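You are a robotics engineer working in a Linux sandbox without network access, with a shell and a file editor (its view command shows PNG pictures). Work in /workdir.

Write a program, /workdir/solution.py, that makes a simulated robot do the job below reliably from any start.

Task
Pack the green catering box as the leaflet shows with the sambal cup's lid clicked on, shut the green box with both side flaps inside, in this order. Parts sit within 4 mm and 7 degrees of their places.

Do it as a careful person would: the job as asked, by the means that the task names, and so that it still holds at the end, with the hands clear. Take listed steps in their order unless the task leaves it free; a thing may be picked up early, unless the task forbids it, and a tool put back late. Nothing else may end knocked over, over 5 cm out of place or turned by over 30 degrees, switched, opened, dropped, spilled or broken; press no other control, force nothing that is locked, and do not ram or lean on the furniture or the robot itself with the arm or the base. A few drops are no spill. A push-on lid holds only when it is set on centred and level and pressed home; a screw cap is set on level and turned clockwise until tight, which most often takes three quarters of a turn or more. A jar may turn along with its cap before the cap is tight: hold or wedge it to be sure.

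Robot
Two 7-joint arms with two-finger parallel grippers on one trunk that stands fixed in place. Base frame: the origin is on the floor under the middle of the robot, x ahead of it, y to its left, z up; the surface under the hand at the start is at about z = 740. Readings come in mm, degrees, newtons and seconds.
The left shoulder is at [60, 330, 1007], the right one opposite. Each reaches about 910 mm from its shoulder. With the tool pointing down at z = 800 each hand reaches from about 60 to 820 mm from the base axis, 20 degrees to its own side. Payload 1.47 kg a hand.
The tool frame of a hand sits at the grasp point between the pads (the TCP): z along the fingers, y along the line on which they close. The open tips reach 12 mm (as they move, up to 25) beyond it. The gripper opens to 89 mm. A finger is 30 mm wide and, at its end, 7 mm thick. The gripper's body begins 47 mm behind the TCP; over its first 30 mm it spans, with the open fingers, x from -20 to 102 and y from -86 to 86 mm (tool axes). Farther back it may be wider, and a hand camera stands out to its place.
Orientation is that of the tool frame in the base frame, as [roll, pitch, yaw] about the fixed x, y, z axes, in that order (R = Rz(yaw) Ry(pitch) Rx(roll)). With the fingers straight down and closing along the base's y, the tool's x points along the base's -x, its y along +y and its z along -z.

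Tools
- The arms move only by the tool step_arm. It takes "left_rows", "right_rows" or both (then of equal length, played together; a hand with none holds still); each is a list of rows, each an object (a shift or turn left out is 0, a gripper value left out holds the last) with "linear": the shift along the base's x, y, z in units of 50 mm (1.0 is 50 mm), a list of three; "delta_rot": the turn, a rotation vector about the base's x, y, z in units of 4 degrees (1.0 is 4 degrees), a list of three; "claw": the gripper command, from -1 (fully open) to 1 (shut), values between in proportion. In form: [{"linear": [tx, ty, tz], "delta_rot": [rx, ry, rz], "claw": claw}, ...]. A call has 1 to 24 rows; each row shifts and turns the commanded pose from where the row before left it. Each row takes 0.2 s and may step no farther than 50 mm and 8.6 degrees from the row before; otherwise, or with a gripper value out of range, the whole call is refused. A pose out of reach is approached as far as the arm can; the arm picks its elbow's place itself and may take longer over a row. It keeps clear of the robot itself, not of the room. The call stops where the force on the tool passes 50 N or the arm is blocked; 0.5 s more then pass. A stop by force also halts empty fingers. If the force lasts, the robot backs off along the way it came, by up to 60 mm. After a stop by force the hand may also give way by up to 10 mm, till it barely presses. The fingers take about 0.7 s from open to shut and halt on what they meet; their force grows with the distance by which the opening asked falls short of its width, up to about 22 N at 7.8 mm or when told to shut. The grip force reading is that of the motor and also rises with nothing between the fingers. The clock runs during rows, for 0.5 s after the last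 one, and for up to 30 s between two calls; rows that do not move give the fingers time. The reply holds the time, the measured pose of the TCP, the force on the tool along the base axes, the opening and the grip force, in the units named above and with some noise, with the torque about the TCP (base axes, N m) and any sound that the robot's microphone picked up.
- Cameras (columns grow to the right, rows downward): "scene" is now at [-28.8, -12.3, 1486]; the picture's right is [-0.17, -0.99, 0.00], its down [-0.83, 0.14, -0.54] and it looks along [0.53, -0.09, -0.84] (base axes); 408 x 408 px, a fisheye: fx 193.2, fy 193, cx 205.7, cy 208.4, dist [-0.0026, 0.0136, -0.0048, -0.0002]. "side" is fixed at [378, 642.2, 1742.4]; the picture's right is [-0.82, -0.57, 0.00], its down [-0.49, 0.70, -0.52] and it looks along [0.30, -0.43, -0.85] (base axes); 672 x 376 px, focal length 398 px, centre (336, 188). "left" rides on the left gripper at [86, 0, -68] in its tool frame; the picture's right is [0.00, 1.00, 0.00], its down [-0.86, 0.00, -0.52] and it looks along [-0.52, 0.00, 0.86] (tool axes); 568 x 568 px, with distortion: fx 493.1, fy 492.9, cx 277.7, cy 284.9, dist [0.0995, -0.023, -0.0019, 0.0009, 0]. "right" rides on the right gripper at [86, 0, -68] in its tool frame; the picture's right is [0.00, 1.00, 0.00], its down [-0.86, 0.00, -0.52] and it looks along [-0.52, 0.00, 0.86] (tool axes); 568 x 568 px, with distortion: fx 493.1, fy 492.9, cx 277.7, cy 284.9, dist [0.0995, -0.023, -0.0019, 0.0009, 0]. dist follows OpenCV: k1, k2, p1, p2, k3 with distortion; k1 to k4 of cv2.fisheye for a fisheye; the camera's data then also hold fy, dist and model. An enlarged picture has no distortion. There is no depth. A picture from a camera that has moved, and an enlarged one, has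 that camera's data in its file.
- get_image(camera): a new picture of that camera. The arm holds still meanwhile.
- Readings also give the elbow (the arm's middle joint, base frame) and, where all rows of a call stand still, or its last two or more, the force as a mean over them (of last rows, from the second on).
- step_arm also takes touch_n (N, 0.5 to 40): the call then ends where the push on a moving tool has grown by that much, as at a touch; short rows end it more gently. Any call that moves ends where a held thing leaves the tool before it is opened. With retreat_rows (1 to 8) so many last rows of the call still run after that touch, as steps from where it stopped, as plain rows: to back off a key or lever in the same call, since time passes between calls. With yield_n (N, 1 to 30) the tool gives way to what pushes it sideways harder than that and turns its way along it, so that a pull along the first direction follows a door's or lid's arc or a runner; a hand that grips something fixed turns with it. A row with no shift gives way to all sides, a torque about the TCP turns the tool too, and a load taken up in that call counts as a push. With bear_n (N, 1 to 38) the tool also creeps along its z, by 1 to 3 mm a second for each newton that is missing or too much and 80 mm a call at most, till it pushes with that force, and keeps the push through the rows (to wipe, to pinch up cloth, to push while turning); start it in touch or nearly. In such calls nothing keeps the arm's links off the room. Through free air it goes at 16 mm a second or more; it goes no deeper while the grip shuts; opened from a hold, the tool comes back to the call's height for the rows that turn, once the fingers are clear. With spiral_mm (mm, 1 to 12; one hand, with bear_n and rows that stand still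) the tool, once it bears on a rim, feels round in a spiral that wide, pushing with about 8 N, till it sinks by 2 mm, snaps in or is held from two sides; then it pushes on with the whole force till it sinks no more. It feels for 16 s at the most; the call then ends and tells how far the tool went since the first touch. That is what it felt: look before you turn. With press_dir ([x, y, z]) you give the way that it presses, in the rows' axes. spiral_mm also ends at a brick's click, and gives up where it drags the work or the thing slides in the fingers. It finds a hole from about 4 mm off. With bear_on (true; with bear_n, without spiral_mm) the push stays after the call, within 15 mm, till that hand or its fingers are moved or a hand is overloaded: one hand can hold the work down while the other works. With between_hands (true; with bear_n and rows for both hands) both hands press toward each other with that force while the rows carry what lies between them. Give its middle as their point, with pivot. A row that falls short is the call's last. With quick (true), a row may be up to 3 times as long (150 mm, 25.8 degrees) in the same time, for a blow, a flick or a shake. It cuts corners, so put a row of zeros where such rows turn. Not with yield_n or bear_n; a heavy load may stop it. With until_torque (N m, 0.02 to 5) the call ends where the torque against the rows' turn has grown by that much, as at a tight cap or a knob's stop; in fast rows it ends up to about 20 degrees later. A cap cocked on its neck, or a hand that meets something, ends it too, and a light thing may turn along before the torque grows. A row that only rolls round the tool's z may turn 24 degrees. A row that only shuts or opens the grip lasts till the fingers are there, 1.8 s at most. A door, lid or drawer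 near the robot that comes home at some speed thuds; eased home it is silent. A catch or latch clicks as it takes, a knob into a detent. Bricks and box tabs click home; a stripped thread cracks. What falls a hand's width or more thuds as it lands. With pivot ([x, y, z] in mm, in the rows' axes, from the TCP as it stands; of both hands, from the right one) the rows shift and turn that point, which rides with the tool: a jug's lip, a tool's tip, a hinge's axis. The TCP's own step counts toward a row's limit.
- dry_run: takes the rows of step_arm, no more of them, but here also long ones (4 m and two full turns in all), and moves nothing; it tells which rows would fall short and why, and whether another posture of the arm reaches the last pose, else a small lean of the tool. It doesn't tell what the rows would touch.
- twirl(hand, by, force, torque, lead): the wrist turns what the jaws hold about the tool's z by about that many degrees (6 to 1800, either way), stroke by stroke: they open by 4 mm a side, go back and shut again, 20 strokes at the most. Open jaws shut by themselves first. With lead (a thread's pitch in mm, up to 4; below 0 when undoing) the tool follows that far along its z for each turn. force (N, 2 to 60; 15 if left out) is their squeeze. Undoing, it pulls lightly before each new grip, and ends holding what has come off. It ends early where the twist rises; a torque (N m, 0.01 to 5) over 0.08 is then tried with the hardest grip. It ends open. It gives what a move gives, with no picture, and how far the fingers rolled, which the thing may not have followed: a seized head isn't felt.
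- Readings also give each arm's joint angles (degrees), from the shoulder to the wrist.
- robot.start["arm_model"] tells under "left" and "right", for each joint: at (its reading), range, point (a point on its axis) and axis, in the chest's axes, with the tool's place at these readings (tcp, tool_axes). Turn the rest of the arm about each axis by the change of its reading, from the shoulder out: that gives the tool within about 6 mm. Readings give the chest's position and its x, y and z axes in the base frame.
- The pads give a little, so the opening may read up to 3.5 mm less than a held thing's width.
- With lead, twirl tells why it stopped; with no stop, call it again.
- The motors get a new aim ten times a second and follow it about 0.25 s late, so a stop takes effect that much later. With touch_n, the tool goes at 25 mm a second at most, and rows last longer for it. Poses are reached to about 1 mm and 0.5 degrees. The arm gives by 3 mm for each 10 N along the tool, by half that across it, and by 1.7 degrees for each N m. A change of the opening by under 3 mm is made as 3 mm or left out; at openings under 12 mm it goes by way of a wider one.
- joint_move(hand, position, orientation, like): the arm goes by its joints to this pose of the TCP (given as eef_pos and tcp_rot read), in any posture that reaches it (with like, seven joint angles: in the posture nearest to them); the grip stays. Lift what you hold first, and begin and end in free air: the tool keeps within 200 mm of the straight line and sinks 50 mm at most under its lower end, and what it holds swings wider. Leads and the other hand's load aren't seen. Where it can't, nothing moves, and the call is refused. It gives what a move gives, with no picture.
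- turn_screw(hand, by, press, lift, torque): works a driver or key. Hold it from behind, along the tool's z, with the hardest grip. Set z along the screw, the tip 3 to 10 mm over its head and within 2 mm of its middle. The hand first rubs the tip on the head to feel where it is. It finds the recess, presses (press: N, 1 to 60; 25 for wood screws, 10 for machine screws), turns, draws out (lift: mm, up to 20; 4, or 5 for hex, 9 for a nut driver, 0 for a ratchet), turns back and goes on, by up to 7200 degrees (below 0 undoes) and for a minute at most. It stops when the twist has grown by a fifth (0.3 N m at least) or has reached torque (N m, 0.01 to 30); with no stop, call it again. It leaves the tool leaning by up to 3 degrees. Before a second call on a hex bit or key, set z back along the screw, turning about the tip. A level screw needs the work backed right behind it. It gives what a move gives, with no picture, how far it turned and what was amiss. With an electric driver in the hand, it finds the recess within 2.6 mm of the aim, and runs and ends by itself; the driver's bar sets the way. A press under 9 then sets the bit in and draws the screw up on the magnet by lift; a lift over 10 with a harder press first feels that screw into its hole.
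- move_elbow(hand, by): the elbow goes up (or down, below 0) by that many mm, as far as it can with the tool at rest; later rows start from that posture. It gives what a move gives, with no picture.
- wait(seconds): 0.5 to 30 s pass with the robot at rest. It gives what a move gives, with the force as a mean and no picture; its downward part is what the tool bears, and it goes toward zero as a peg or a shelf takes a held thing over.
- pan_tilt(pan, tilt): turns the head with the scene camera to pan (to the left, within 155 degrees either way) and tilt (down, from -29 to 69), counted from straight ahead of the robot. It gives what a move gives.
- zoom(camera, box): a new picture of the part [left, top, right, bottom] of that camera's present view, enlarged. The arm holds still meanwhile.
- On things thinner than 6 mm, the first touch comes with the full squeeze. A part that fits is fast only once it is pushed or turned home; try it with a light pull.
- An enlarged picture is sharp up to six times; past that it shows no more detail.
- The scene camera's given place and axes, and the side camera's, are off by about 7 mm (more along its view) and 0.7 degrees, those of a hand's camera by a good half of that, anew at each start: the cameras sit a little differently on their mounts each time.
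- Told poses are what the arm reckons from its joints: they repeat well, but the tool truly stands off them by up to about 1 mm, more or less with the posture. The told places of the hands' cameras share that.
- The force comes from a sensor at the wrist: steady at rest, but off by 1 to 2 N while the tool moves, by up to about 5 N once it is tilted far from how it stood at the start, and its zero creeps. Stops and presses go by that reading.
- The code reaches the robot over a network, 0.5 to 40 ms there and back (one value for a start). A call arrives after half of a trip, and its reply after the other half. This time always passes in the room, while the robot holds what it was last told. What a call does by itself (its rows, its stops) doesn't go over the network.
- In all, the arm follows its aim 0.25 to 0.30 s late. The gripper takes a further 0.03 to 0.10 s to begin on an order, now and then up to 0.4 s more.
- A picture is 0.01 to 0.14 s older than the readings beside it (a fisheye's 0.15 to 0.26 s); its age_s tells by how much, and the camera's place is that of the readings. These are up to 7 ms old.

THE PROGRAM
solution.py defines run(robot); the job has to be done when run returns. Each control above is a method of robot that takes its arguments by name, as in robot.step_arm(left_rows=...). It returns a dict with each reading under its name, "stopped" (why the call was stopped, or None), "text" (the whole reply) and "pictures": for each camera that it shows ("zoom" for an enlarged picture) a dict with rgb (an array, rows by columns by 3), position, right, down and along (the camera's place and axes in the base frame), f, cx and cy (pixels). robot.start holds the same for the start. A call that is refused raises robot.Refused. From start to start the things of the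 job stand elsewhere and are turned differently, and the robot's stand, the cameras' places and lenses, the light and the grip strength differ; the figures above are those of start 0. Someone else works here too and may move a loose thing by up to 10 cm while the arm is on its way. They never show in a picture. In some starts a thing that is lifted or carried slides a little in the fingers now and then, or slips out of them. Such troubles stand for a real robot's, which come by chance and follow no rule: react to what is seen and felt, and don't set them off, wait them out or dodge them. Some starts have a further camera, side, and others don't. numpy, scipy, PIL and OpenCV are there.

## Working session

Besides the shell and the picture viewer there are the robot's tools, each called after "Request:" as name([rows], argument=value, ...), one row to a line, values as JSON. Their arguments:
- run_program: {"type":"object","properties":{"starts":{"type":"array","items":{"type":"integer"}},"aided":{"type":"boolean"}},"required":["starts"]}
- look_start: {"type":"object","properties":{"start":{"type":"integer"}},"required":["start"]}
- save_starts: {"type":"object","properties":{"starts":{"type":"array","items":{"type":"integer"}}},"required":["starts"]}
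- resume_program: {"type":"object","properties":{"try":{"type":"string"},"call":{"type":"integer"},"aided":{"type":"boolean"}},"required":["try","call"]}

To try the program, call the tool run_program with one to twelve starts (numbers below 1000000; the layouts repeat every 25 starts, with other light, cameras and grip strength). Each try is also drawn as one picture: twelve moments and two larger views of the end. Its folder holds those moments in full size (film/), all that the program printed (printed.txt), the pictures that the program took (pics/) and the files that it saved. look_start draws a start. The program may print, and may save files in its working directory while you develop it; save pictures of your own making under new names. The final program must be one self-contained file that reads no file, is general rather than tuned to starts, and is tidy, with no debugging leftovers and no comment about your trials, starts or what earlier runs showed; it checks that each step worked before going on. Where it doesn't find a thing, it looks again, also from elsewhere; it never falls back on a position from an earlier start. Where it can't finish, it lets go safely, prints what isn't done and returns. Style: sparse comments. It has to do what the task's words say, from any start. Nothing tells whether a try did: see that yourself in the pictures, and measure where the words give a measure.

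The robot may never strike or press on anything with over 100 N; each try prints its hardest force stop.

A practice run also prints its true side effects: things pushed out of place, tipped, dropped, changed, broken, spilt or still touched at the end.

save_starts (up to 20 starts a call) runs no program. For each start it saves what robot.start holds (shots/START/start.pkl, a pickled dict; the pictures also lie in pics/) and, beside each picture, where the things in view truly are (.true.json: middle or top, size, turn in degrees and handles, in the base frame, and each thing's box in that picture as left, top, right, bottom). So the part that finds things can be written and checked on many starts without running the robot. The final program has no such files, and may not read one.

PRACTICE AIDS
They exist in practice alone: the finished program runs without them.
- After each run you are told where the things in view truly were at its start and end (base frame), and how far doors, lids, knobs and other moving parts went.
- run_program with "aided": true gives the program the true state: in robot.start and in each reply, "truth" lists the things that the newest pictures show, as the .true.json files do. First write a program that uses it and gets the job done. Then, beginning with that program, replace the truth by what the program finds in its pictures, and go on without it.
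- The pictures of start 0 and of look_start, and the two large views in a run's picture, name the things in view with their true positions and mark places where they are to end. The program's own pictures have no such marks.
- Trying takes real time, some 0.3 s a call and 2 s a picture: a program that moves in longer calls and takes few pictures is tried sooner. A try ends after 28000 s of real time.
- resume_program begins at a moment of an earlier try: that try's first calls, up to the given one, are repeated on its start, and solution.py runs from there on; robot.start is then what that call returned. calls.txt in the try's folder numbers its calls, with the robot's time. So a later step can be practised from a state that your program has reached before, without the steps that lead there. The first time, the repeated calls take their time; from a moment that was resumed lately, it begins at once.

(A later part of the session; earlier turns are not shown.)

```bash
cd /workdir && wc -l src/*.py && ls dev runs | head -150
```

```text
  170 src/a_geom.py
  163 src/b_arm.py
  176 src/c_things.py
  240 src/d_sight.py
  155 src/e_eyes.py
  185 src/f_plan.py
  513 src/g_job.py
 1602 total
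dev:
c4.py
c5.py
c6.py
cal1.py
cal2.py
cal3.py
cam.py
collect.py
dv.py
e1.py
e2.py
e3.py
e4.py
e4lib.py
ed.py
env.py
h1.py
k1.py
kin.py
l1.py
lay.py
lay25.py
lib0.py
n1.py
p1.py
p2.py
p3.py
p4.py
p5.py
p6.py
p7.py
plan_test.py
r1.py
r2.py
r3.py
res.py
s1.py
s2.py
shape.py
shape2.py
truth.py
v1.py
v2.py
v3.py
v4.py
v5.py
v7.py
wrap.py
x1.py
x2.py
x3.py
x4.py
x5.py

runs:
003_start0
004_start0
005_start7
006_start7
007_start7
008_start7
009_start7
010_start7
011_start10
012_start3
013_start3
014_start7
015_start7
016_start1
016_start14
016_start4
017_start0
017_start10
017_start15
017_start17
017_start18
017_start2
017_start5
017_start8
018_start1
018_start11
018_start6
019_start6
020_start6
021_start1
021_start11
021_start2
021_start6
022_start1
022_start11
022_start6
023_start11
023_start12
023_start4
023_start6
024_start0
024_start1
024_start10
024_start2
024_start3
024_start4
024_start5
024_start7
024_start8
024_start9
025_start1
026_start1
027_start1
028_start1
029_start10
030_start10
031_start10
032_start0
032_start1
032_start2
032_start3
032_start4
032_start5
032_start6
032_start7
033_start0
033_start1
033_start2
033_start3
033_start4
033_start5
033_start6
033_start7
034_start7
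035_start7
```

```bash
cd /workdir && cat src/g_job.py
```

```text
# ---------------------------------------------------------------- the job

SEEN = 0.5
TRIES = 6
SLIPPED = 'left the tool'


class Job:
    def __init__(self, robot):
        self.rig, self.scene = Rig(robot), Scene()
        self.arms, self.eyes = self.rig.arms, Eyes(self.rig, self.scene)
        self.overview, self.lost = [], []

    # ------------------------------------------------------------ getting about

    def obstacles(self, arm):
        return self.scene.obstacles() + carried(arm.other.pose, hand_blocks(OPEN) + arm.other.burden)

    def follow(self, paths, **options):
        """Plays the arms' paths. Where a load is said to have slipped but is still there, it goes on."""
        while True:
            stopped = self.rig.play({arm: np.array([arm.pose, *poses]) for arm, poses in paths.items()}, **options)
            if not stopped or SLIPPED not in stopped:
                return stopped
            for arm in paths:
                self.check_load(arm)
            row = self.rig.rows_played
            paths = {arm: poses[min(row, len(poses) - 1):] for arm, poses in paths.items()}

    def step(self, arm, *stops, step=40.0, **options):
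        self.unhindered(self.follow({arm: arm.path([arm.pose, *stops], step)[1:]}, **options))

    def unhindered(self, stopped):
        if stopped:
            raise Trouble(stopped)

    def settle(self, arm, goal):
        for _ in range(3):
            if apart(arm.pose, goal) > 0.3:
                self.step(arm, goal)

    def swing(self, arm, goal):
        self.unhindered(arm.swing(goal, arm.solve(goal)[0][0]))

    def straighten(self, arm):
        """Turns the elbow back upright, in steps so small that the tool stays where it is."""
        pose, joints = arm.pose, arm.read('joint angles')[None]
        for swivel in np.linspace(joints[0, 2], 0, int(abs(joints[0, 2]) + 17) // 13)[1:]:
            joints[0, 2] = swivel
            joints = arm.converge(joints, pose[None], 10)[0]
            if arm.swing(pose, joints[0]):
                self.check_load(arm)

    def lead(self, arm, *stops):
        """Goes through the stops in straight lines, with the elbow kept up."""
        poses = arm.path([arm.pose, *stops], 28 if arm.load else 40)[1:]
        while len(poses):
            self.straighten(arm)
            rows = arm.steady_rows(poses)
            self.unhindered(self.follow({arm: poses[:rows]}))
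            poses = poses[rows:]
        self.straighten(arm)

    def travel(self, arm, *goals, alone=True):
        """Goes to the first of the goals that can be reached: with a load low and level, without one by the joints."""
        if alone:
            self.park(arm.other)
        obstacles, body = self.obstacles(arm), hand_blocks(arm.width) + arm.burden
        for (margin, spare), goal in itertools.product(((10, 0), (4, -4)), np.array(goals)[arm.solve(goals)[1]][:4]):
            if not arm.load and can_swing(arm, goal, obstacles):
                return self.swing(arm, goal)
            stops = route(arm, arm.pose, goal, body, obstacles, self.scene.at.get('box', shift(450)), margin, spare)
            if stops and arm.load:
                return self.lead(arm, *stops)
            while stops:
                k = next((k for k in reversed(range(len(stops))) if can_swing(arm, stops[k], obstacles)), None)
                self.lead(arm, stops[0]) if k is None else self.swing(arm, stops[k])
                stops = stops[(k or 0) + 1:]
            if stops is not None:
                return None
        raise Trouble(f'the {arm.name} hand has no free way')

    def park(self, arm):
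        if apart(arm.pose, arm.rest) > 20:
            self.travel(arm, arm.rest, alone=False)

    def back_off(self, arm):
        height = TABLE + HOVER + 45 - arm.pose[2, 3]
        if height > 5:
            self.step(arm, raised(arm.pose, height), step=20)

    def creep(self, arm, depth, idle, done, steps=25):
        """Goes down by depth a step, or up, without dragging sideways, until done(force) holds."""
        start = arm.pose
        for _ in range(steps):
            force = arm.force - idle
            if done(force[2]):
                return True
            self.step(arm, shift(*0.1 * force[:2], arm.pose[2, 3] - start[2, 3] - depth) @ start)
        return False

    # ------------------------------------------------------------ looking

    def middle(self, name):
        return middle(name, self.scene.at[name])

    def look(self, arm, point, distance=300, slant=0, turn=0):
        """A picture of a point from about that side."""
        tries = itertools.product((0, 50, 110), (0, 8, -8, 16, 26), (0, 25, -25, 50, -50, 80, -80))
        poses = np.array([viewpoint(point, distance + d, arm.azimuth(point) + turn + t, slant + s)
                          for d, s, t in sorted(tries, key=lambda k: k[0] / 4 + 2 * abs(k[1]) + abs(k[2]) / 3)])
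        obstacles = self.scene.obstacles()
        poses = [pose for pose in poses[arm.solve(poses, SPARE)[1]] if clearance(carried(pose, hand_blocks(OPEN)), obstacles, 40) > 30]
        if not poses:
            raise Trouble(f'the {arm.name} camera cannot get there')
        self.travel(arm, *poses)
        if arm.width < OPEN - 5:
            arm.grip(OPEN)
        return self.eyes.snap(arm)

    def survey(self):
        left, right = self.arms
        views = self.overview = []
        stations = [(arm, viewpoint([x, arm.side * y, TABLE], 500, 0, slant))
                    for x, y, slant in ((420, 250, 0), (590, 280, 12), (690, 280, 3)) for arm in self.arms]
        for arm, pose in stations + [(left, viewpoint([450, 0, TABLE], 500, -30)), (right, viewpoint([720, 0, TABLE], 480, 25, 5))]:
            if len(views) >= len(stations):
                self.swing(arm.other, arm.other.rest)
            self.swing(arm, pose)
            views.append(self.eyes.snap(arm))
        self.eyes.balance(views)
        self.eyes.calibrate(views[:4], {})
        for _ in range(2):
            for name in THINGS:
                if name not in self.scene.at:
                    self.accept(name, self.eyes.search(name, views), 0.6)
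            self.eyes.calibrate(views[:4], {name: views for name in self.scene.at if name != 'rice'})
        for name in THINGS:
            if name not in self.scene.at:
                self.hunt(name, np.array([560, 0, TABLE]))
        self.scene.dishes = [block((-72, 72), (-72, 72), (-4, 8), self.scene.at[name]) for name in FOODS]
        self.rig.wall = min(NEAREST_WALL, *(pose[1, 3] - 110 for pose in self.scene.at.values()))

    def free_arm(self, point):
        """The empty hand that is best placed to look at a point."""
        return min(self.arms, key=lambda arm: 1e4 * bool(arm.load) - arm.side * point[1] + 0.15 * norm(arm.pose[:3, 3] - point))

    def hunt(self, name, around):
        """Looks for a thing from ever more places, beginning at around."""
        spots = [np.array([x, y, TABLE]) for x in (400, 570, 740) for y in range(-450, 451, 180)]
        spots.sort(key=lambda spot: norm(spot - around))
        views = []
        for spot, slant in [(around, 25), (around, 0)] + list(zip(spots, itertools.cycle((0, 25))))[:3]:
            try:
                views.append(self.look(self.free_arm(spot), [*spot[:2], TABLE], 420, slant))
            except Trouble:
                continue
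            if len(views) > 1 and self.accept(name, self.eyes.search(name, views), 0.6):
                return
        raise Trouble(f'the {name} was not found')

    def accept(self, name, fit, enough=SEEN):
        if fit.agreement > enough:
            self.scene.move(name, fit.pose)
            self.lost = [other for other in self.lost if other != name]
            if name == 'box':
                self.scene.hinges += fit.hinges
        return fit.agreement > enough

    def update(self, name, views, spread=UPRIGHT):
        """Corrects the belief about a thing; False if the views do not show it there."""
        return self.accept(name, self.eyes.fit(name, views, self.scene.at[name], spread))

    def register(self, view):
        """Brings the box and all that is in it into line with the liner as a near view shows it."""
        at = self.scene.at
        fit = self.eyes.fit('liner', [view], at['liner'], NEARBY)
        if fit.agreement > 0.4:
            self.scene.move('box', fit.pose @ inv(at['liner']) @ at['box'])
        return fit.agreement > 0.4

    def look_into_box(self):
        point = self.middle('box') - (20, 0, 0)
        arm = min(self.arms, key=lambda arm: 1e4 * bool(arm.load) + norm(arm.pose[:3, 3] - point))
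        return [self.look(arm, point, 280, slant, turn * arm.side) for slant, turn in ((20, -25), (0, 30))]

    def inspect(self):
        """Takes stock of the box and of what is in it."""
        views = self.look_into_box()
        if not self.update('box', views):
            self.hunt('box', self.middle('box'))
            views = self.look_into_box()
            self.update('box', views)
        for name in self.scene.contents():
            if name != 'cup' or not self.scene.clicked:
                if not self.update(name, views, UPRIGHT if name in ('liner', 'cup') else ANY_LEVEL) and name not in self.lost:
                    self.lost.append(name)

    # ------------------------------------------------------------ handling

    def check_load(self, arm, view=None):
        """Makes sure that what a hand should hold is still in it."""
        if not arm.load:
            return
        name, pose = arm.load.name, arm.pose @ arm.load.pose
        if name in FOODS:
            view = view or self.eyes.snap(arm)
            held = self.eyes.fit(name, [view], view.tool @ arm.load.pose, BETWEEN_PADS, axes=view.tool).agreement > 0.25
        else:
            held = arm.width > (GRIP[name].width + GRIP[name].squeeze) / 2
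        if not held:
            arm.load = None
            self.scene.move(name, raised(level(pose), TABLE - pose[2, 3]))
            if self.scene.inside(name) and apart(self.scene.at[name], self.scene.target(name)) < 35:
                self.scene.move(name, self.scene.target(name))
            self.lost.append(name)
            raise Trouble(f'the {name} slipped out of the fingers')

    def take(self, name, way):
        """Grips a thing where it lies."""
        arm, grip, hold, at = way.arm, GRIP[name], way.turn @ way.grasp, self.scene.at
        inside, before = self.scene.inside(name), at[name]

        def see(views, spread=UPRIGHT):
            if inside and len(views) == 1:
                self.register(views[0])
            if not self.update(name, views, spread) or apart(before, at[name]) > 10:
                self.lost.append(name)
                raise Trouble(f'the {name} is not where it was')

        views = []
        if not inside:
            views.append(self.look(arm, self.middle(name), 400 if name == 'box' else 300, 25 if tilt_of(hold) < 165 else 0))
            see(views)
        arm.grip(way.opening)
        self.travel(arm, hover(at[name], hold))
        see([self.eyes.snap(arm)] + views * (name == 'box'))
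        goal = at[name] @ hold
        self.step(arm, raised(goal, 45))
        self.step(arm, goal, step=10, touch_n=5)
        self.settle(arm, goal)
        view = self.eyes.snap(arm)
        if name not in ('box', 'liner') and self.eyes.fit(name, [view], at[name], NEARBY).agreement < 0.25:
            self.lost.append(name)
            raise Trouble(f'the {name} is not where it was')
        arm.grip(grip.squeeze)
        self.rig.call('wait', seconds=0.5)
        if abs(arm.width - grip.width) > 3 or name not in FOODS and arm.width < (grip.width + grip.squeeze) / 2:
            arm.grip(way.opening)
            self.lost.append(name)
            raise Trouble(f'the {name} is not between the fingers')
        origin = at.pop(name) @ way.turn
        arm.load = Load(name, inv(arm.pose) @ origin, self.scene.shape(name), origin)

    def box_stands(self, watcher):
        """Whether the resting hand sees the box where it is believed to be."""
        view = self.eyes.snap(watcher)
        fit = self.eyes.fit('box', [view], self.scene.at['box'])
        return fit.agreement > SEEN and apart(fit.pose, self.scene.at['box']) < 8

    def aim(self, arm, spot):
        """The tool's pose for letting go of the load: in its place, or else at a spot on the table."""
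        name = arm.load.name
        return (self.scene.target(name) @ GRIP[name].drop if spot is None else raised(spot, 1)) @ inv(arm.load.pose)

    def sight(self, arm, spot):
        """Looks past the load at its place."""
        view, name = self.eyes.snap(arm), arm.load.name
        self.check_load(arm, view)
        if spot is None and (name == 'liner' or not self.register(view)) and not self.box_stands(arm.other):
            self.lost.append('box')
            raise Trouble('the box is not where it was')
        return view

    def bring(self, arm, spot):
        """Lifts the load and carries it to just above its goal."""
        name, grasp = arm.load.name, inv(arm.load.pose)
        self.step(arm, hover(arm.pose @ arm.load.pose, grasp), step=20)
        self.check_load(arm)
        above = hover(self.aim(arm, spot) @ arm.load.pose, grasp)
        capping = name == 'cap' and spot is None
        aside = [shift(*(-d * unit(above[:3, 0] * (1, 1, 0)))) @ above for d in (40, 25)]
        self.travel(arm, *(aside if capping and tilt_of(above) < 165 else []), above)
        view = self.sight(arm, spot)
        if capping and not self.update('cup', [view], NEARBY):
            self.lost.append('cup')
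            raise Trouble('the cup is not where it was')
        low = raised(self.aim(arm, spot), 20)
        self.step(arm, hover(low @ arm.load.pose, grasp), low, step=20)
        if name != 'liner' and spot is None:
            self.sight(arm, spot)
        self.settle(arm, raised(self.aim(arm, spot), 20))

    def put(self, arm, spot=None):
        """Sets the load down in its place, or else at a spot on the table, and lets go."""
        name, grip, goal = arm.load.name, GRIP[arm.load.name], self.aim(arm, spot)
        if name == 'cap' and spot is None and not self.scene.clicked:
            self.click(arm, goal)
        else:
            stopped = self.follow({arm: arm.path([arm.pose, goal], 10)[1:]}, touch_n=5)
            if arm.pose[2, 3] - goal[2, 3] > (8 if spot is None else 20):
                self.unhindered(stopped)
        self.scene.move(name, self.scene.target(name) if spot is None else spot)
        arm.grip(grip.release if spot is None else grip.approach)
        arm.load = None
        self.step(arm, arm.pose @ shift(z=-12), raised(arm.pose @ shift(z=-12), HOVER - 12), step=20)

    def click(self, arm, goal):
        """Feels for the cup's rim with the cap, finds where the cap drops over it, and presses it home."""
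        self.step(arm, raised(goal, 12) @ shift(5))
        idle = arm.force
        if not self.creep(arm, 1, idle, lambda force: force > 1.5, 12):
            raise Trouble('the cap does not meet the cup')
        rim = arm.pose[2, 3]
        for x, y, _ in np.vstack([(0, 0, 0), ring(1.7, 0, 7)[[0, 3, 4, 1, 6, 2, 5]], ring(3.3, 0, 11)]):
            over = shift(*rz(yaw_of(goal))[:2, :2] @ (x, y), rim + 1.5 - goal[2, 3]) @ goal
            self.step(arm, raised(arm.pose, 4 * (arm.force[2] - idle[2] > 1)), over)
            self.settle(arm, over)
            self.step(arm, raised(over, -4))
            if arm.pose[2, 3] < rim - 1.5 and arm.force[2] - idle[2] < 2:
                break
        else:
            raise Trouble('the cap does not go over the rim')
        self.rig.heard = ''
        self.creep(arm, 1.5, idle, lambda force: force > 34 or 'snap' in self.rig.heard)
        self.creep(arm, -2, idle, lambda force: force < 2.5)
        if 'snap' not in self.rig.heard:
            raise Trouble('the cap does not click')
        self.scene.clicked = True

    def plan(self, name, goal):
        return best_transfer(self.arms, self.scene, name, goal) or best_transfer(self.arms, self.scene, name, goal, 3)

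    def carry(self, name, spot=None):
        goal = self.scene.target(name) if spot is None else spot
        way = self.plan(name, goal)
        if not way:
            self.set_aside(name, goal)
            way = self.plan(name, goal)
        if not way:
            raise Trouble(f'the {name} is out of reach')
        self.take(name, way)
        self.bring(way.arm, spot)
        self.put(way.arm, spot)

    def set_aside(self, name, goal=None, reserved=()):
        """Puts a thing on a free spot, from where it can go to its goal."""
        for spot in side_spots(self.scene, name, reserved)[:60]:
            if best_transfer(self.arms, self.scene, name, spot) and (
                    goal is None or best_transfer(self.arms, self.scene.after(name, spot), name, goal)):
                return self.carry(name, spot)
        raise Trouble(f'the {name} is out of reach')

    def nudge(self, name):
        """Takes a thing that is nearly in its place, and shifts it there."""
        ways = transfers(self.arms, self.scene, name, self.scene.target(name), 1)
        if ways:
            self.take(name, ways[0])
            self.settle(ways[0].arm, raised(self.aim(ways[0].arm, None), 1.5))
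            self.put(ways[0].arm)
        return bool(ways)

    def slide(self, name, offset):
        """Rests the shut fingers lightly on a thing in the box, and draws it along."""
        way = finger_rest(self.arms, self.scene, name)
        if way:
            arm, pose = way
            arm.grip(0)
            self.travel(arm, raised(pose, TABLE + HOVER + 10 - pose[2, 3] + tip(0)))
            self.step(arm, raised(pose, 2.5), step=20)
            self.settle(arm, raised(pose, 2.5))
            if self.creep(arm, 0.8, arm.force, lambda force: force > (1.2 if name == 'tofu' else 2), 14):
                self.step(arm, shift(*offset) @ arm.pose, step=1)
            self.step(arm, raised(arm.pose, 6), raised(arm.pose, 60), step=20)

    def insist(self, action):
        """Repeats an action until it works, taking stock anew after each mishap."""
        for attempt in range(TRIES):
            try:
                if attempt:
                    self.recover()
                return action()
            except Trouble as trouble:
                if attempt == TRIES - 1:
                    raise
                print(f'Trying again: {trouble}')

    def recover(self):
        for arm in self.arms:
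            self.back_off(arm)
        for arm in self.arms:
            if arm.load:
                origin = arm.load.origin
                self.bring(arm, origin)
                self.put(arm, origin)
        if 'box' not in self.lost or self.scene.contents():
            self.inspect()
        for name in THINGS:
            if name in self.lost:
                self.hunt(name, self.middle(name))

    # ------------------------------------------------------------ the steps

    def set_box(self):
        """Stands the box where both hands can shut it."""
        choices = []
        for spot, in_way in itertools.islice(box_spots(self.arms, self.scene), 5):
            if spot is self.scene.at['box'] or transfers(self.arms, self.scene, 'box', spot, enough=1) or in_way:
                hard = 0 if in_way else hard_things(self.arms, self.scene, spot)
                choices.append((hard + 1.5 * len(in_way), len(choices), spot, in_way))
                if not hard:
                    break
        if not choices:
            raise Trouble('there is no room for the box')
        spot, in_way = min(choices)[2:]
        stays = spot is self.scene.at['box']
        for name in in_way:
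            self.set_aside(name, reserved=box_room(spot))
        if not stays:
            self.carry('box', spot)

    def measure_box(self):
        """Looks at the box from all round with both hands, which also tells better how their cameras sit."""
        first = self.free_arm(self.middle('box'))
        views = [self.look(arm, self.middle('box'), 380, 0, turn) for arm in (first, first.other) for turn in (-70, 0, 70)]
        if not self.update('box', views):
            self.lost.append('box')
            raise Trouble('the box is not where it was set down')
        still = [name for name in ('liner', 'cap', 'cup', 'tofu', 'drumstick')
                 if self.eyes.fit(name, self.overview, self.scene.at[name], NEARBY).agreement > SEEN]
        self.eyes.calibrate(views + self.overview[:4], {'box': views, **{name: self.overview for name in still}})

    def pack(self, name):
        """Puts a thing in its place, and sees that it sits well there."""
        if not self.scene.packed(name):
            self.carry(name)
            self.inspect()
        for _ in range(3):
            if self.lost or not self.scene.packed(name):
                raise Trouble(f'the {(self.lost + [name])[0]} is not in its place')
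            if (self.scene.error(name) < ((1.3, 1.2) if name == 'liner' else (2.4, 4.5))).all() or not self.nudge(name):
                break
            self.inspect()

    def fold_flap(self, arm):
        """Straddles a flap with the fingers and turns it in."""
        side, scene = -arm.side, self.scene
        arm.grip(25)
        self.travel(arm, scene.at['box'] @ fork(side, scene.hinges[0], scene.hinges[1 + (side > 0)], 25, 70), alone=False)
        self.eyes.snap(arm)
        box, lid, fold = scene.at['box'], scene.hinges[0], scene.hinges[1 + (side > 0)]
        self.step(arm, box @ fork(side, lid, fold, 25), step=20, touch_n=4)
        arm.grip(3.5)
        self.unhindered(self.follow({arm: [box @ fork(side, lid, f) for f in np.linspace(fold, FOLDED, 15)]}))
        scene.hinges[1 + (side > 0)] = FOLDED

    def tuck_in(self):
        """Folds both flaps and lowers the lid until they are inside the box."""
        for arm in self.arms:
            self.fold_flap(arm)
        box, lid, right = self.scene.at['box'], self.scene.hinges[0], self.rig.right
        idle = right.force[2]
        right.grip(0)
        if right.width < 0.3:
            raise Trouble('the flap is not between the fingers')
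        sunk, lower = 0.0, 1.5
        for angles in np.linspace(lid, HALF_SHUT, 16).reshape(4, 4):  # the pinching hand keeps the box down on the table
            self.unhindered(self.follow({arm: [raised(box, -(sunk + lower) * (arm is right)) @ fork(-arm.side, a, FOLDED)
                                               for a in angles] for arm in self.arms}))
            sunk = (box @ fork(1, angles[-1], FOLDED))[2, 3] - right.pose[2, 3]
            lower = np.clip((3 + idle - right.force[2]) / 3, -1.5, 1.5)
        for arm in self.arms:
            arm.grip(14)
        self.scene.hinges[:] = HALF_SHUT, 92, 92
        self.unhindered(self.follow({arm: [box @ fork(-arm.side, HALF_SHUT, FOLDED, 14, d) for d in (15, 30, 50, 70, 85)]
                                     + [box @ fork(-arm.side, a, FOLDED, 14, 85) for a in np.linspace(HALF_SHUT, 85, 8)]
                                     for arm in self.arms}))
        for arm in self.arms:
            self.park(arm)

    def press_lid(self):
        arm, box = self.rig.right, self.scene.at['box']
        arm.grip(0)
        way = [box @ shift(*apply(lid_frame(a), (0, -125, 0))) @ pinch((0, 15.5, 0), 90, 0, 0) for a in np.linspace(70, 2, 18)]
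        self.travel(arm, way[0])
        idle = arm.force
        self.unhindered(self.follow({arm: way[1:]}))
        self.creep(arm, 1.5, idle, lambda force: force > 3, 8)
        self.scene.hinges[:] = 0, 97, 97
        self.back_off(arm)

    def shut(self):
        self.tuck_in()
        self.update('box', self.look_into_box())
        self.press_lid()
        self.update('box', self.look_into_box())


def run(robot):
    job = Job(robot)
    try:
        job.survey()
        job.insist(job.set_box)
        job.insist(job.measure_box)
        for name in ORDER:
            job.insist(lambda: job.pack(name))
        job.shut()
        for arm in job.arms:
            job.park(arm)
    except Trouble as trouble:
        print('Not done:', trouble)
```

```bash
cd /workdir && cat src/a_geom.py src/b_arm.py
```

```text
"""Packs the green catering box as its leaflet shows, and shuts it. Units: mm, degrees, newtons."""
import collections
import copy
import functools
import itertools
import re

import cv2
import numpy as np
from scipy.spatial.transform import Rotation

TABLE = 740.0
NEAREST_WALL = -500.0
OPEN = 88.9


class Trouble(Exception):
    """A step did not go as it should."""


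# ---------------------------------------------------------------- geometry

def shift(x=0.0, y=0.0, z=0.0):
    pose = np.eye(4)
    pose[:3, 3] = x, y, z
    return pose


def spin(vector):
    pose = np.eye(4)
    pose[:3, :3] = Rotation.from_rotvec(vector, degrees=True).as_matrix()
    return pose


def rx(angle):
    return spin([angle, 0, 0])


def ry(angle):
    return spin([0, angle, 0])


def rz(angle):
    return spin([0, 0, angle])


def inv(pose):
    return np.linalg.inv(pose)


def apply(pose, points):
    return np.asarray(points, float) @ pose[:3, :3].T + pose[:3, 3]


def norm(v):
    return np.linalg.norm(v, axis=-1)


def unit(v):
    return v / np.maximum(norm(v)[..., None], 1e-9)


def apart(a, b):
    return norm(a[:3, 3] - b[:3, 3])


def wrap(angle):
    return (angle + 180) % 360 - 180


def bearing(v):
    return np.degrees(np.arctan2(v[..., 1], v[..., 0]))


def yaw_of(pose):
    return bearing(pose[:3, 0])


def tilt_of(pose):
    return np.degrees(np.arccos(np.clip(pose[2, 2], -1, 1)))


def level(pose):
    return shift(*pose[:3, 3]) @ rz(yaw_of(pose))


def turn_between(a, b):
    return Rotation.from_matrix(b[..., :3, :3] @ np.swapaxes(a[..., :3, :3], -1, -2)).as_rotvec(degrees=True)


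def downward(heading, lean=0.0):
    """Fingers down and camera toward heading, the wrist leaning back from it."""
    return rz(heading) @ ry(-lean) @ rx(180)


def block(xs, ys, zs, pose=np.eye(4)):
    """An oriented block, as its middle's pose and its half sizes."""
    span = np.array([xs, ys, zs], float)
    return pose @ shift(*span.mean(1)), np.abs(span[:, 1] - span[:, 0]) / 2


def carried(pose, blocks):
    return [(pose @ middle, half) for middle, half in blocks]


def stacked(blocks):
    return np.array([middle for middle, _ in blocks]), np.array([half for _, half in blocks])


def clearance(some, others, beyond=80.0):
    """The least gap between two sets of blocks, by separating axes; below zero where they overlap."""
    if not some or not others:
        return beyond
    (a, half_a), (b, half_b) = stacked(some), stacked(others)
    apart = a[:, None, :3, 3] - b[:, :3, 3]
    outside = np.maximum(np.abs(np.einsum('nmi,mij->nmj', apart, b[:, :3, :3])) - half_b, 0)
    i, j = np.nonzero(norm(outside) - norm(half_a)[:, None] < beyond)
    if not len(i):
        return beyond
    a, b = a[i, :3, :3].transpose(0, 2, 1), b[j, :3, :3].transpose(0, 2, 1)
    axes = np.concatenate([a, b, np.cross(a[:, :, None], b[:, None]).reshape(-1, 9, 3)], 1)
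    spans = np.concatenate([a * half_a[i, :, None], b * half_b[j, :, None], apart[i, j, None]], 1)
    reach = np.abs(unit(axes) @ spans.transpose(0, 2, 1))
    gap = np.where(norm(axes) > 1e-3, reach[..., 6] - reach[..., :6].sum(-1), -1e3)
    return min(beyond, gap.max(1).min())


def hidden(blocks, points, eye):
    """Which points are covered by the blocks, seen from eye."""
    if not blocks:
        return np.zeros(len(points), bool)
    middles, half = stacked(blocks)
    local = (np.vstack([eye, points]) - middles[:, None, :3, 3]) @ middles[:, :3, :3]
    start, half = local[:, :1], half[:, None]
    ray = local[:, 1:] - start + 1e-9
    a, b = (-half - start) / ray, (half - start) / ray
    enter, leave = np.minimum(a, b).max(-1), np.maximum(a, b).min(-1)
    return ((enter < leave) & (leave > 0) & (enter < 1 - 3 / norm(points - eye))).any(0)


# ---------------------------------------------------------------- the gripper, in its tool frame

MOUNT = shift(86, 0, -68) @ ry(-31.2) @ rz(90)


def tip(width):
    """How far the finger tips reach beyond the TCP."""
    return np.sqrt(55 ** 2 - (width / 2 - 9) ** 2) - 29.9


def finger_blocks(width):
    y, z = width / 2, tip(width)
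    knuckle = np.interp(width, [0, 27, OPEN], [50, 64, 86])
    parts = []
    for s in (1, -1):
        parts += [block((-15, 15), (s * y, s * (y + 7)), (z - 40, z)),
                  block((-9, 9), (s * (y + 6), s * (y + 14)), (z - 42, z - 10)),
                  block((-11, 11), (s * (y + 2), s * (y + 17.5)), (z - 54, z - 40)),
                  block((-11, 11), (s * (y + 2), s * (y + 17.5 + knuckle) / 2), (-45, z - 52)),
                  block((-11, 11), (0, s * knuckle), (-85, np.interp(width, [0, OPEN], [-36, -45])))]
    return parts


BODY = [block((-28, 28), (-52, 52), (-85, -47)), block((-38, 38), (-52, 52), (-155, -85)),
        block((-58, -30), (-16, 16), (-120, -82)), block((30, 111), (-22, 22), (-102, -62)),
        block((-48, 48), (-48, 48), (-290, -155))]


def hand_blocks(width):
    return finger_blocks(width) + BODY


# ---------------------------------------------------------------- the arms

Load = collections.namedtuple('Load', 'name pose shape origin')


class Arm:
    def __init__(self, rig, name):
        self.rig, self.name = rig, name
        self.side = 1 if name == 'left' else -1
        model, chest = rig.state['arm_model'][name], np.array(rig.state['chest position'])
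        self.zero, self.limits = np.array(model['at']), np.array(model['range'])
        self.pivots, self.axes = np.array(model['point']) + chest, unit(np.array(model['axis']))
        self.tool = shift(*(model['tcp'] + chest))
        self.tool[:3, :3] = np.array(model['tool_axes']).T
        self.mount = self.told_mount = inv(self.pose) @ camera_pose(rig.state['pictures'][name])
        self.grey = np.full(3, 128, np.float32)
        self.rest = viewpoint([430, 0, 790], 590, 90 * self.side, -44)
        self.other = self.load = None

    def read(self, key):
        return np.array(self.rig.state[f'{self.name}_{key}'], float)

    @property
    def pose(self):
        pose = shift(*self.read('eef_pos'))
        pose[:3, :3] = Rotation.from_euler('xyz', self.read('tcp_rot'), degrees=True).as_matrix()
        return pose

    @property
    def width(self):
        return float(self.read('grip_width'))

    @property
    def force(self):
        return self.read('contact_force')

    @property
    def burden(self):
        return carried(self.load.pose, self.load.shape) if self.load else []

    def azimuth(self, point):
        return bearing(np.asarray(point)[..., :2] - self.pivots[0, :2])

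    def twist(self, pose):
        """The camera's heading, counted from the way the arm points."""
        return wrap(bearing(pose[..., :3, 1]) + 90 - self.azimuth(pose[..., :3, 3]))

    def forward(self, joints):
        """The tool's poses, and a point on each joint's axis and its direction."""
        turn, offset = np.eye(3)[None], np.zeros((len(joints), 3))
        points, axes = [], []
        for angle, pivot, axis in zip((joints - self.zero).T, self.pivots, self.axes):
            points.append(turn @ pivot + offset)
            axes.append(np.broadcast_to(turn @ axis, offset.shape))
            turn = turn @ Rotation.from_rotvec(np.outer(angle, axis), degrees=True).as_matrix()
            offset = points[-1] - turn @ pivot
        poses = np.tile(np.eye(4), (len(joints), 1, 1))
        poses[:, :3, :3], poses[:, :3, 3] = turn, offset
        return poses @ self.tool, np.stack(points, 1), np.stack(axes, 1)

    def off_wall(self, poses, points):
        """How far the arm and the hand stay from the wall on the right."""
        hand = poses[:, 1] @ np.array([(111, 0, -80, 1), (0, 70, -60, 1), (0, -70, -60, 1)]).T - 10
        return np.hstack([points[:, 2:, 1] - (90, 90, 75, 75, 60), hand]).min(1) - self.rig.wall

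    def converge(self, joints, poses, rounds, swivel=False):
        """Moves joint angles by the least that reaches the poses; the third joint only if it may swivel."""
        for _ in range(rounds):
            reached, points, axes = self.forward(joints)
            error = np.hstack([(poses - reached)[:, :3, 3], 250 * np.radians(turn_between(reached, poses))])
            jac = np.concatenate([np.cross(axes, reached[:, None, :3, 3] - points), 250 * axes], -1)
            jac[:, 2] *= swivel
            step = np.linalg.solve(jac.transpose(0, 2, 1) @ jac + 100 * np.eye(6), error[..., None])
            step = np.degrees(jac @ step)[..., 0]
            joints = joints + step * np.minimum(1, 25 / (np.abs(step).max(1, keepdims=True) + 1e-9))
            joints[:, 3] = np.maximum(joints[:, 3], 30)
        return joints, points, norm(error)

    def solve(self, poses, spare=0.0):
        """Joint angles with the elbow up, and whether each pose is within easy reach."""
        poses = np.asarray(poses).reshape(-1, 4, 4)
        joints = np.tile([0.0, 10, 0, 100, 0, 70, 0], (len(poses), 1))
        joints[:, 0], joints[:, 6] = -self.side * self.azimuth(poses[:, :3, 3]), self.side * self.twist(poses)
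        joints, points, error = self.converge(joints, poses, 18)
        room = np.c_[joints - self.limits[:, 0] - 6, self.limits[:, 1] - joints - 6, 159 - joints[:, 3],
                     joints[:, 3] - 32, joints[:, 5] - 9, self.off_wall(poses, points) / 2 + 2]
        return joints, (error < 1) & (room.min(1) > spare)

    def steady_rows(self, poses):
        """How many of the poses the arm can follow before its elbow has drifted aside."""
        joints = self.read('joint angles')[None]
        for row, pose in enumerate(poses):
            joints = self.converge(joints, pose[None], 3, swivel=True)[0]
            if abs(joints[0, 2]) > 22:
                return max(row, 1)
        return len(poses)

    def glide(self, a, b, share):
        """Poses between a and b that keep the wrist off its stop."""
        heading = [self.twist(p) + self.azimuth(p[:3, 3]) for p in (a, b)]
        first = rz(-heading[0]) @ a
        tilt = turn_between(first, rz(-heading[1]) @ b)
        poses = np.array([rz(heading[0] + s * (heading[1] - heading[0])) @ spin(s * tilt) @ first for s in share])
        poses[:, :3, 3] = a[:3, 3] + np.outer(share, b[:3, 3] - a[:3, 3])
        return poses

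    def path(self, stops, step=40.0, turn=8.0):
        """One pose a row, from the first stop through the others, resting for a row at each corner."""
        poses = [stops[0]]
        for a, b in zip(stops, stops[1:]):
            probe = self.glide(a, b, np.linspace(0, 1, 5))
            angle = norm(turn_between(probe[:-1], probe[1:])).max() * 4
            rows = max(1, int(np.ceil(max(norm(b[:3, 3] - a[:3, 3]) / step, angle / turn))))
            poses += [*self.glide(a, b, np.arange(1, rows + 1) / rows), b]
        return np.array(poses[:-1])

    def grip(self, width):
        self.rig.call('step_arm', **{f'{self.name}_rows': [{'claw': float(np.clip(1 - 2 * width / OPEN, -1, 1))}]})

    def swing(self, pose, joints):
        """Goes to a pose in free air by the joints."""
        angles = Rotation.from_matrix(pose[:3, :3]).as_euler('xyz', degrees=True)
        return self.rig.call('joint_move', hand=self.name, position=pose[:3, 3].tolist(), orientation=angles.tolist(),
                             like=joints.tolist())['stopped']


class Rig:
    def __init__(self, robot):
        self.robot, self.state, self.heard, self.wall = robot, dict(robot.start), '', NEAREST_WALL
        self.arms = self.left, self.right = Arm(self, 'left'), Arm(self, 'right')
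        self.left.other, self.right.other, self.rows_played = self.right, self.left, 0

    def call(self, tool, **arguments):
        try:
            reply = getattr(self.robot, tool)(**arguments)
        except self.robot.Refused as refusal:
            raise Trouble(f'{tool} was refused: {refusal}')
        self.state.update(reply)
        self.heard += str(reply.get('heard', ''))
        return reply

    def play(self, paths, **options):
        """Runs the arms' paths together; returns why they stopped early, if they did."""
        count = max(len(poses) for poses in paths.values()) - 1
        rows = {}
        for arm, poses in paths.items():
            steps = zip(np.diff(poses[:, :3, 3], axis=0) / 50, turn_between(poses[:-1], poses[1:]) / 4)
            rows[f'{arm.name}_rows'] = [{'linear': s.tolist(), 'delta_rot': t.tolist()} for s, t in steps]
            rows[f'{arm.name}_rows'] += [{}] * (count + 1 - len(poses))
        for first in range(0, count, 24):
            reply = self.call('step_arm', **{key: some[first:first + 24] for key, some in rows.items()}, **options)
            if reply['stopped']:
                row = re.search(r'row (\d+)', reply['stopped'])
                self.rows_played = first + (int(row[1]) if row else 0)
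                return reply['stopped']
        return None


def viewpoint(target, distance, heading, slant=0.0):
    """The tool pose whose camera faces target: from straight above, or slanted toward heading."""
    return shift(*target) @ rz(heading) @ ry(-slant) @ rz(-90) @ rx(180) @ shift(z=-distance) @ inv(MOUNT)
```

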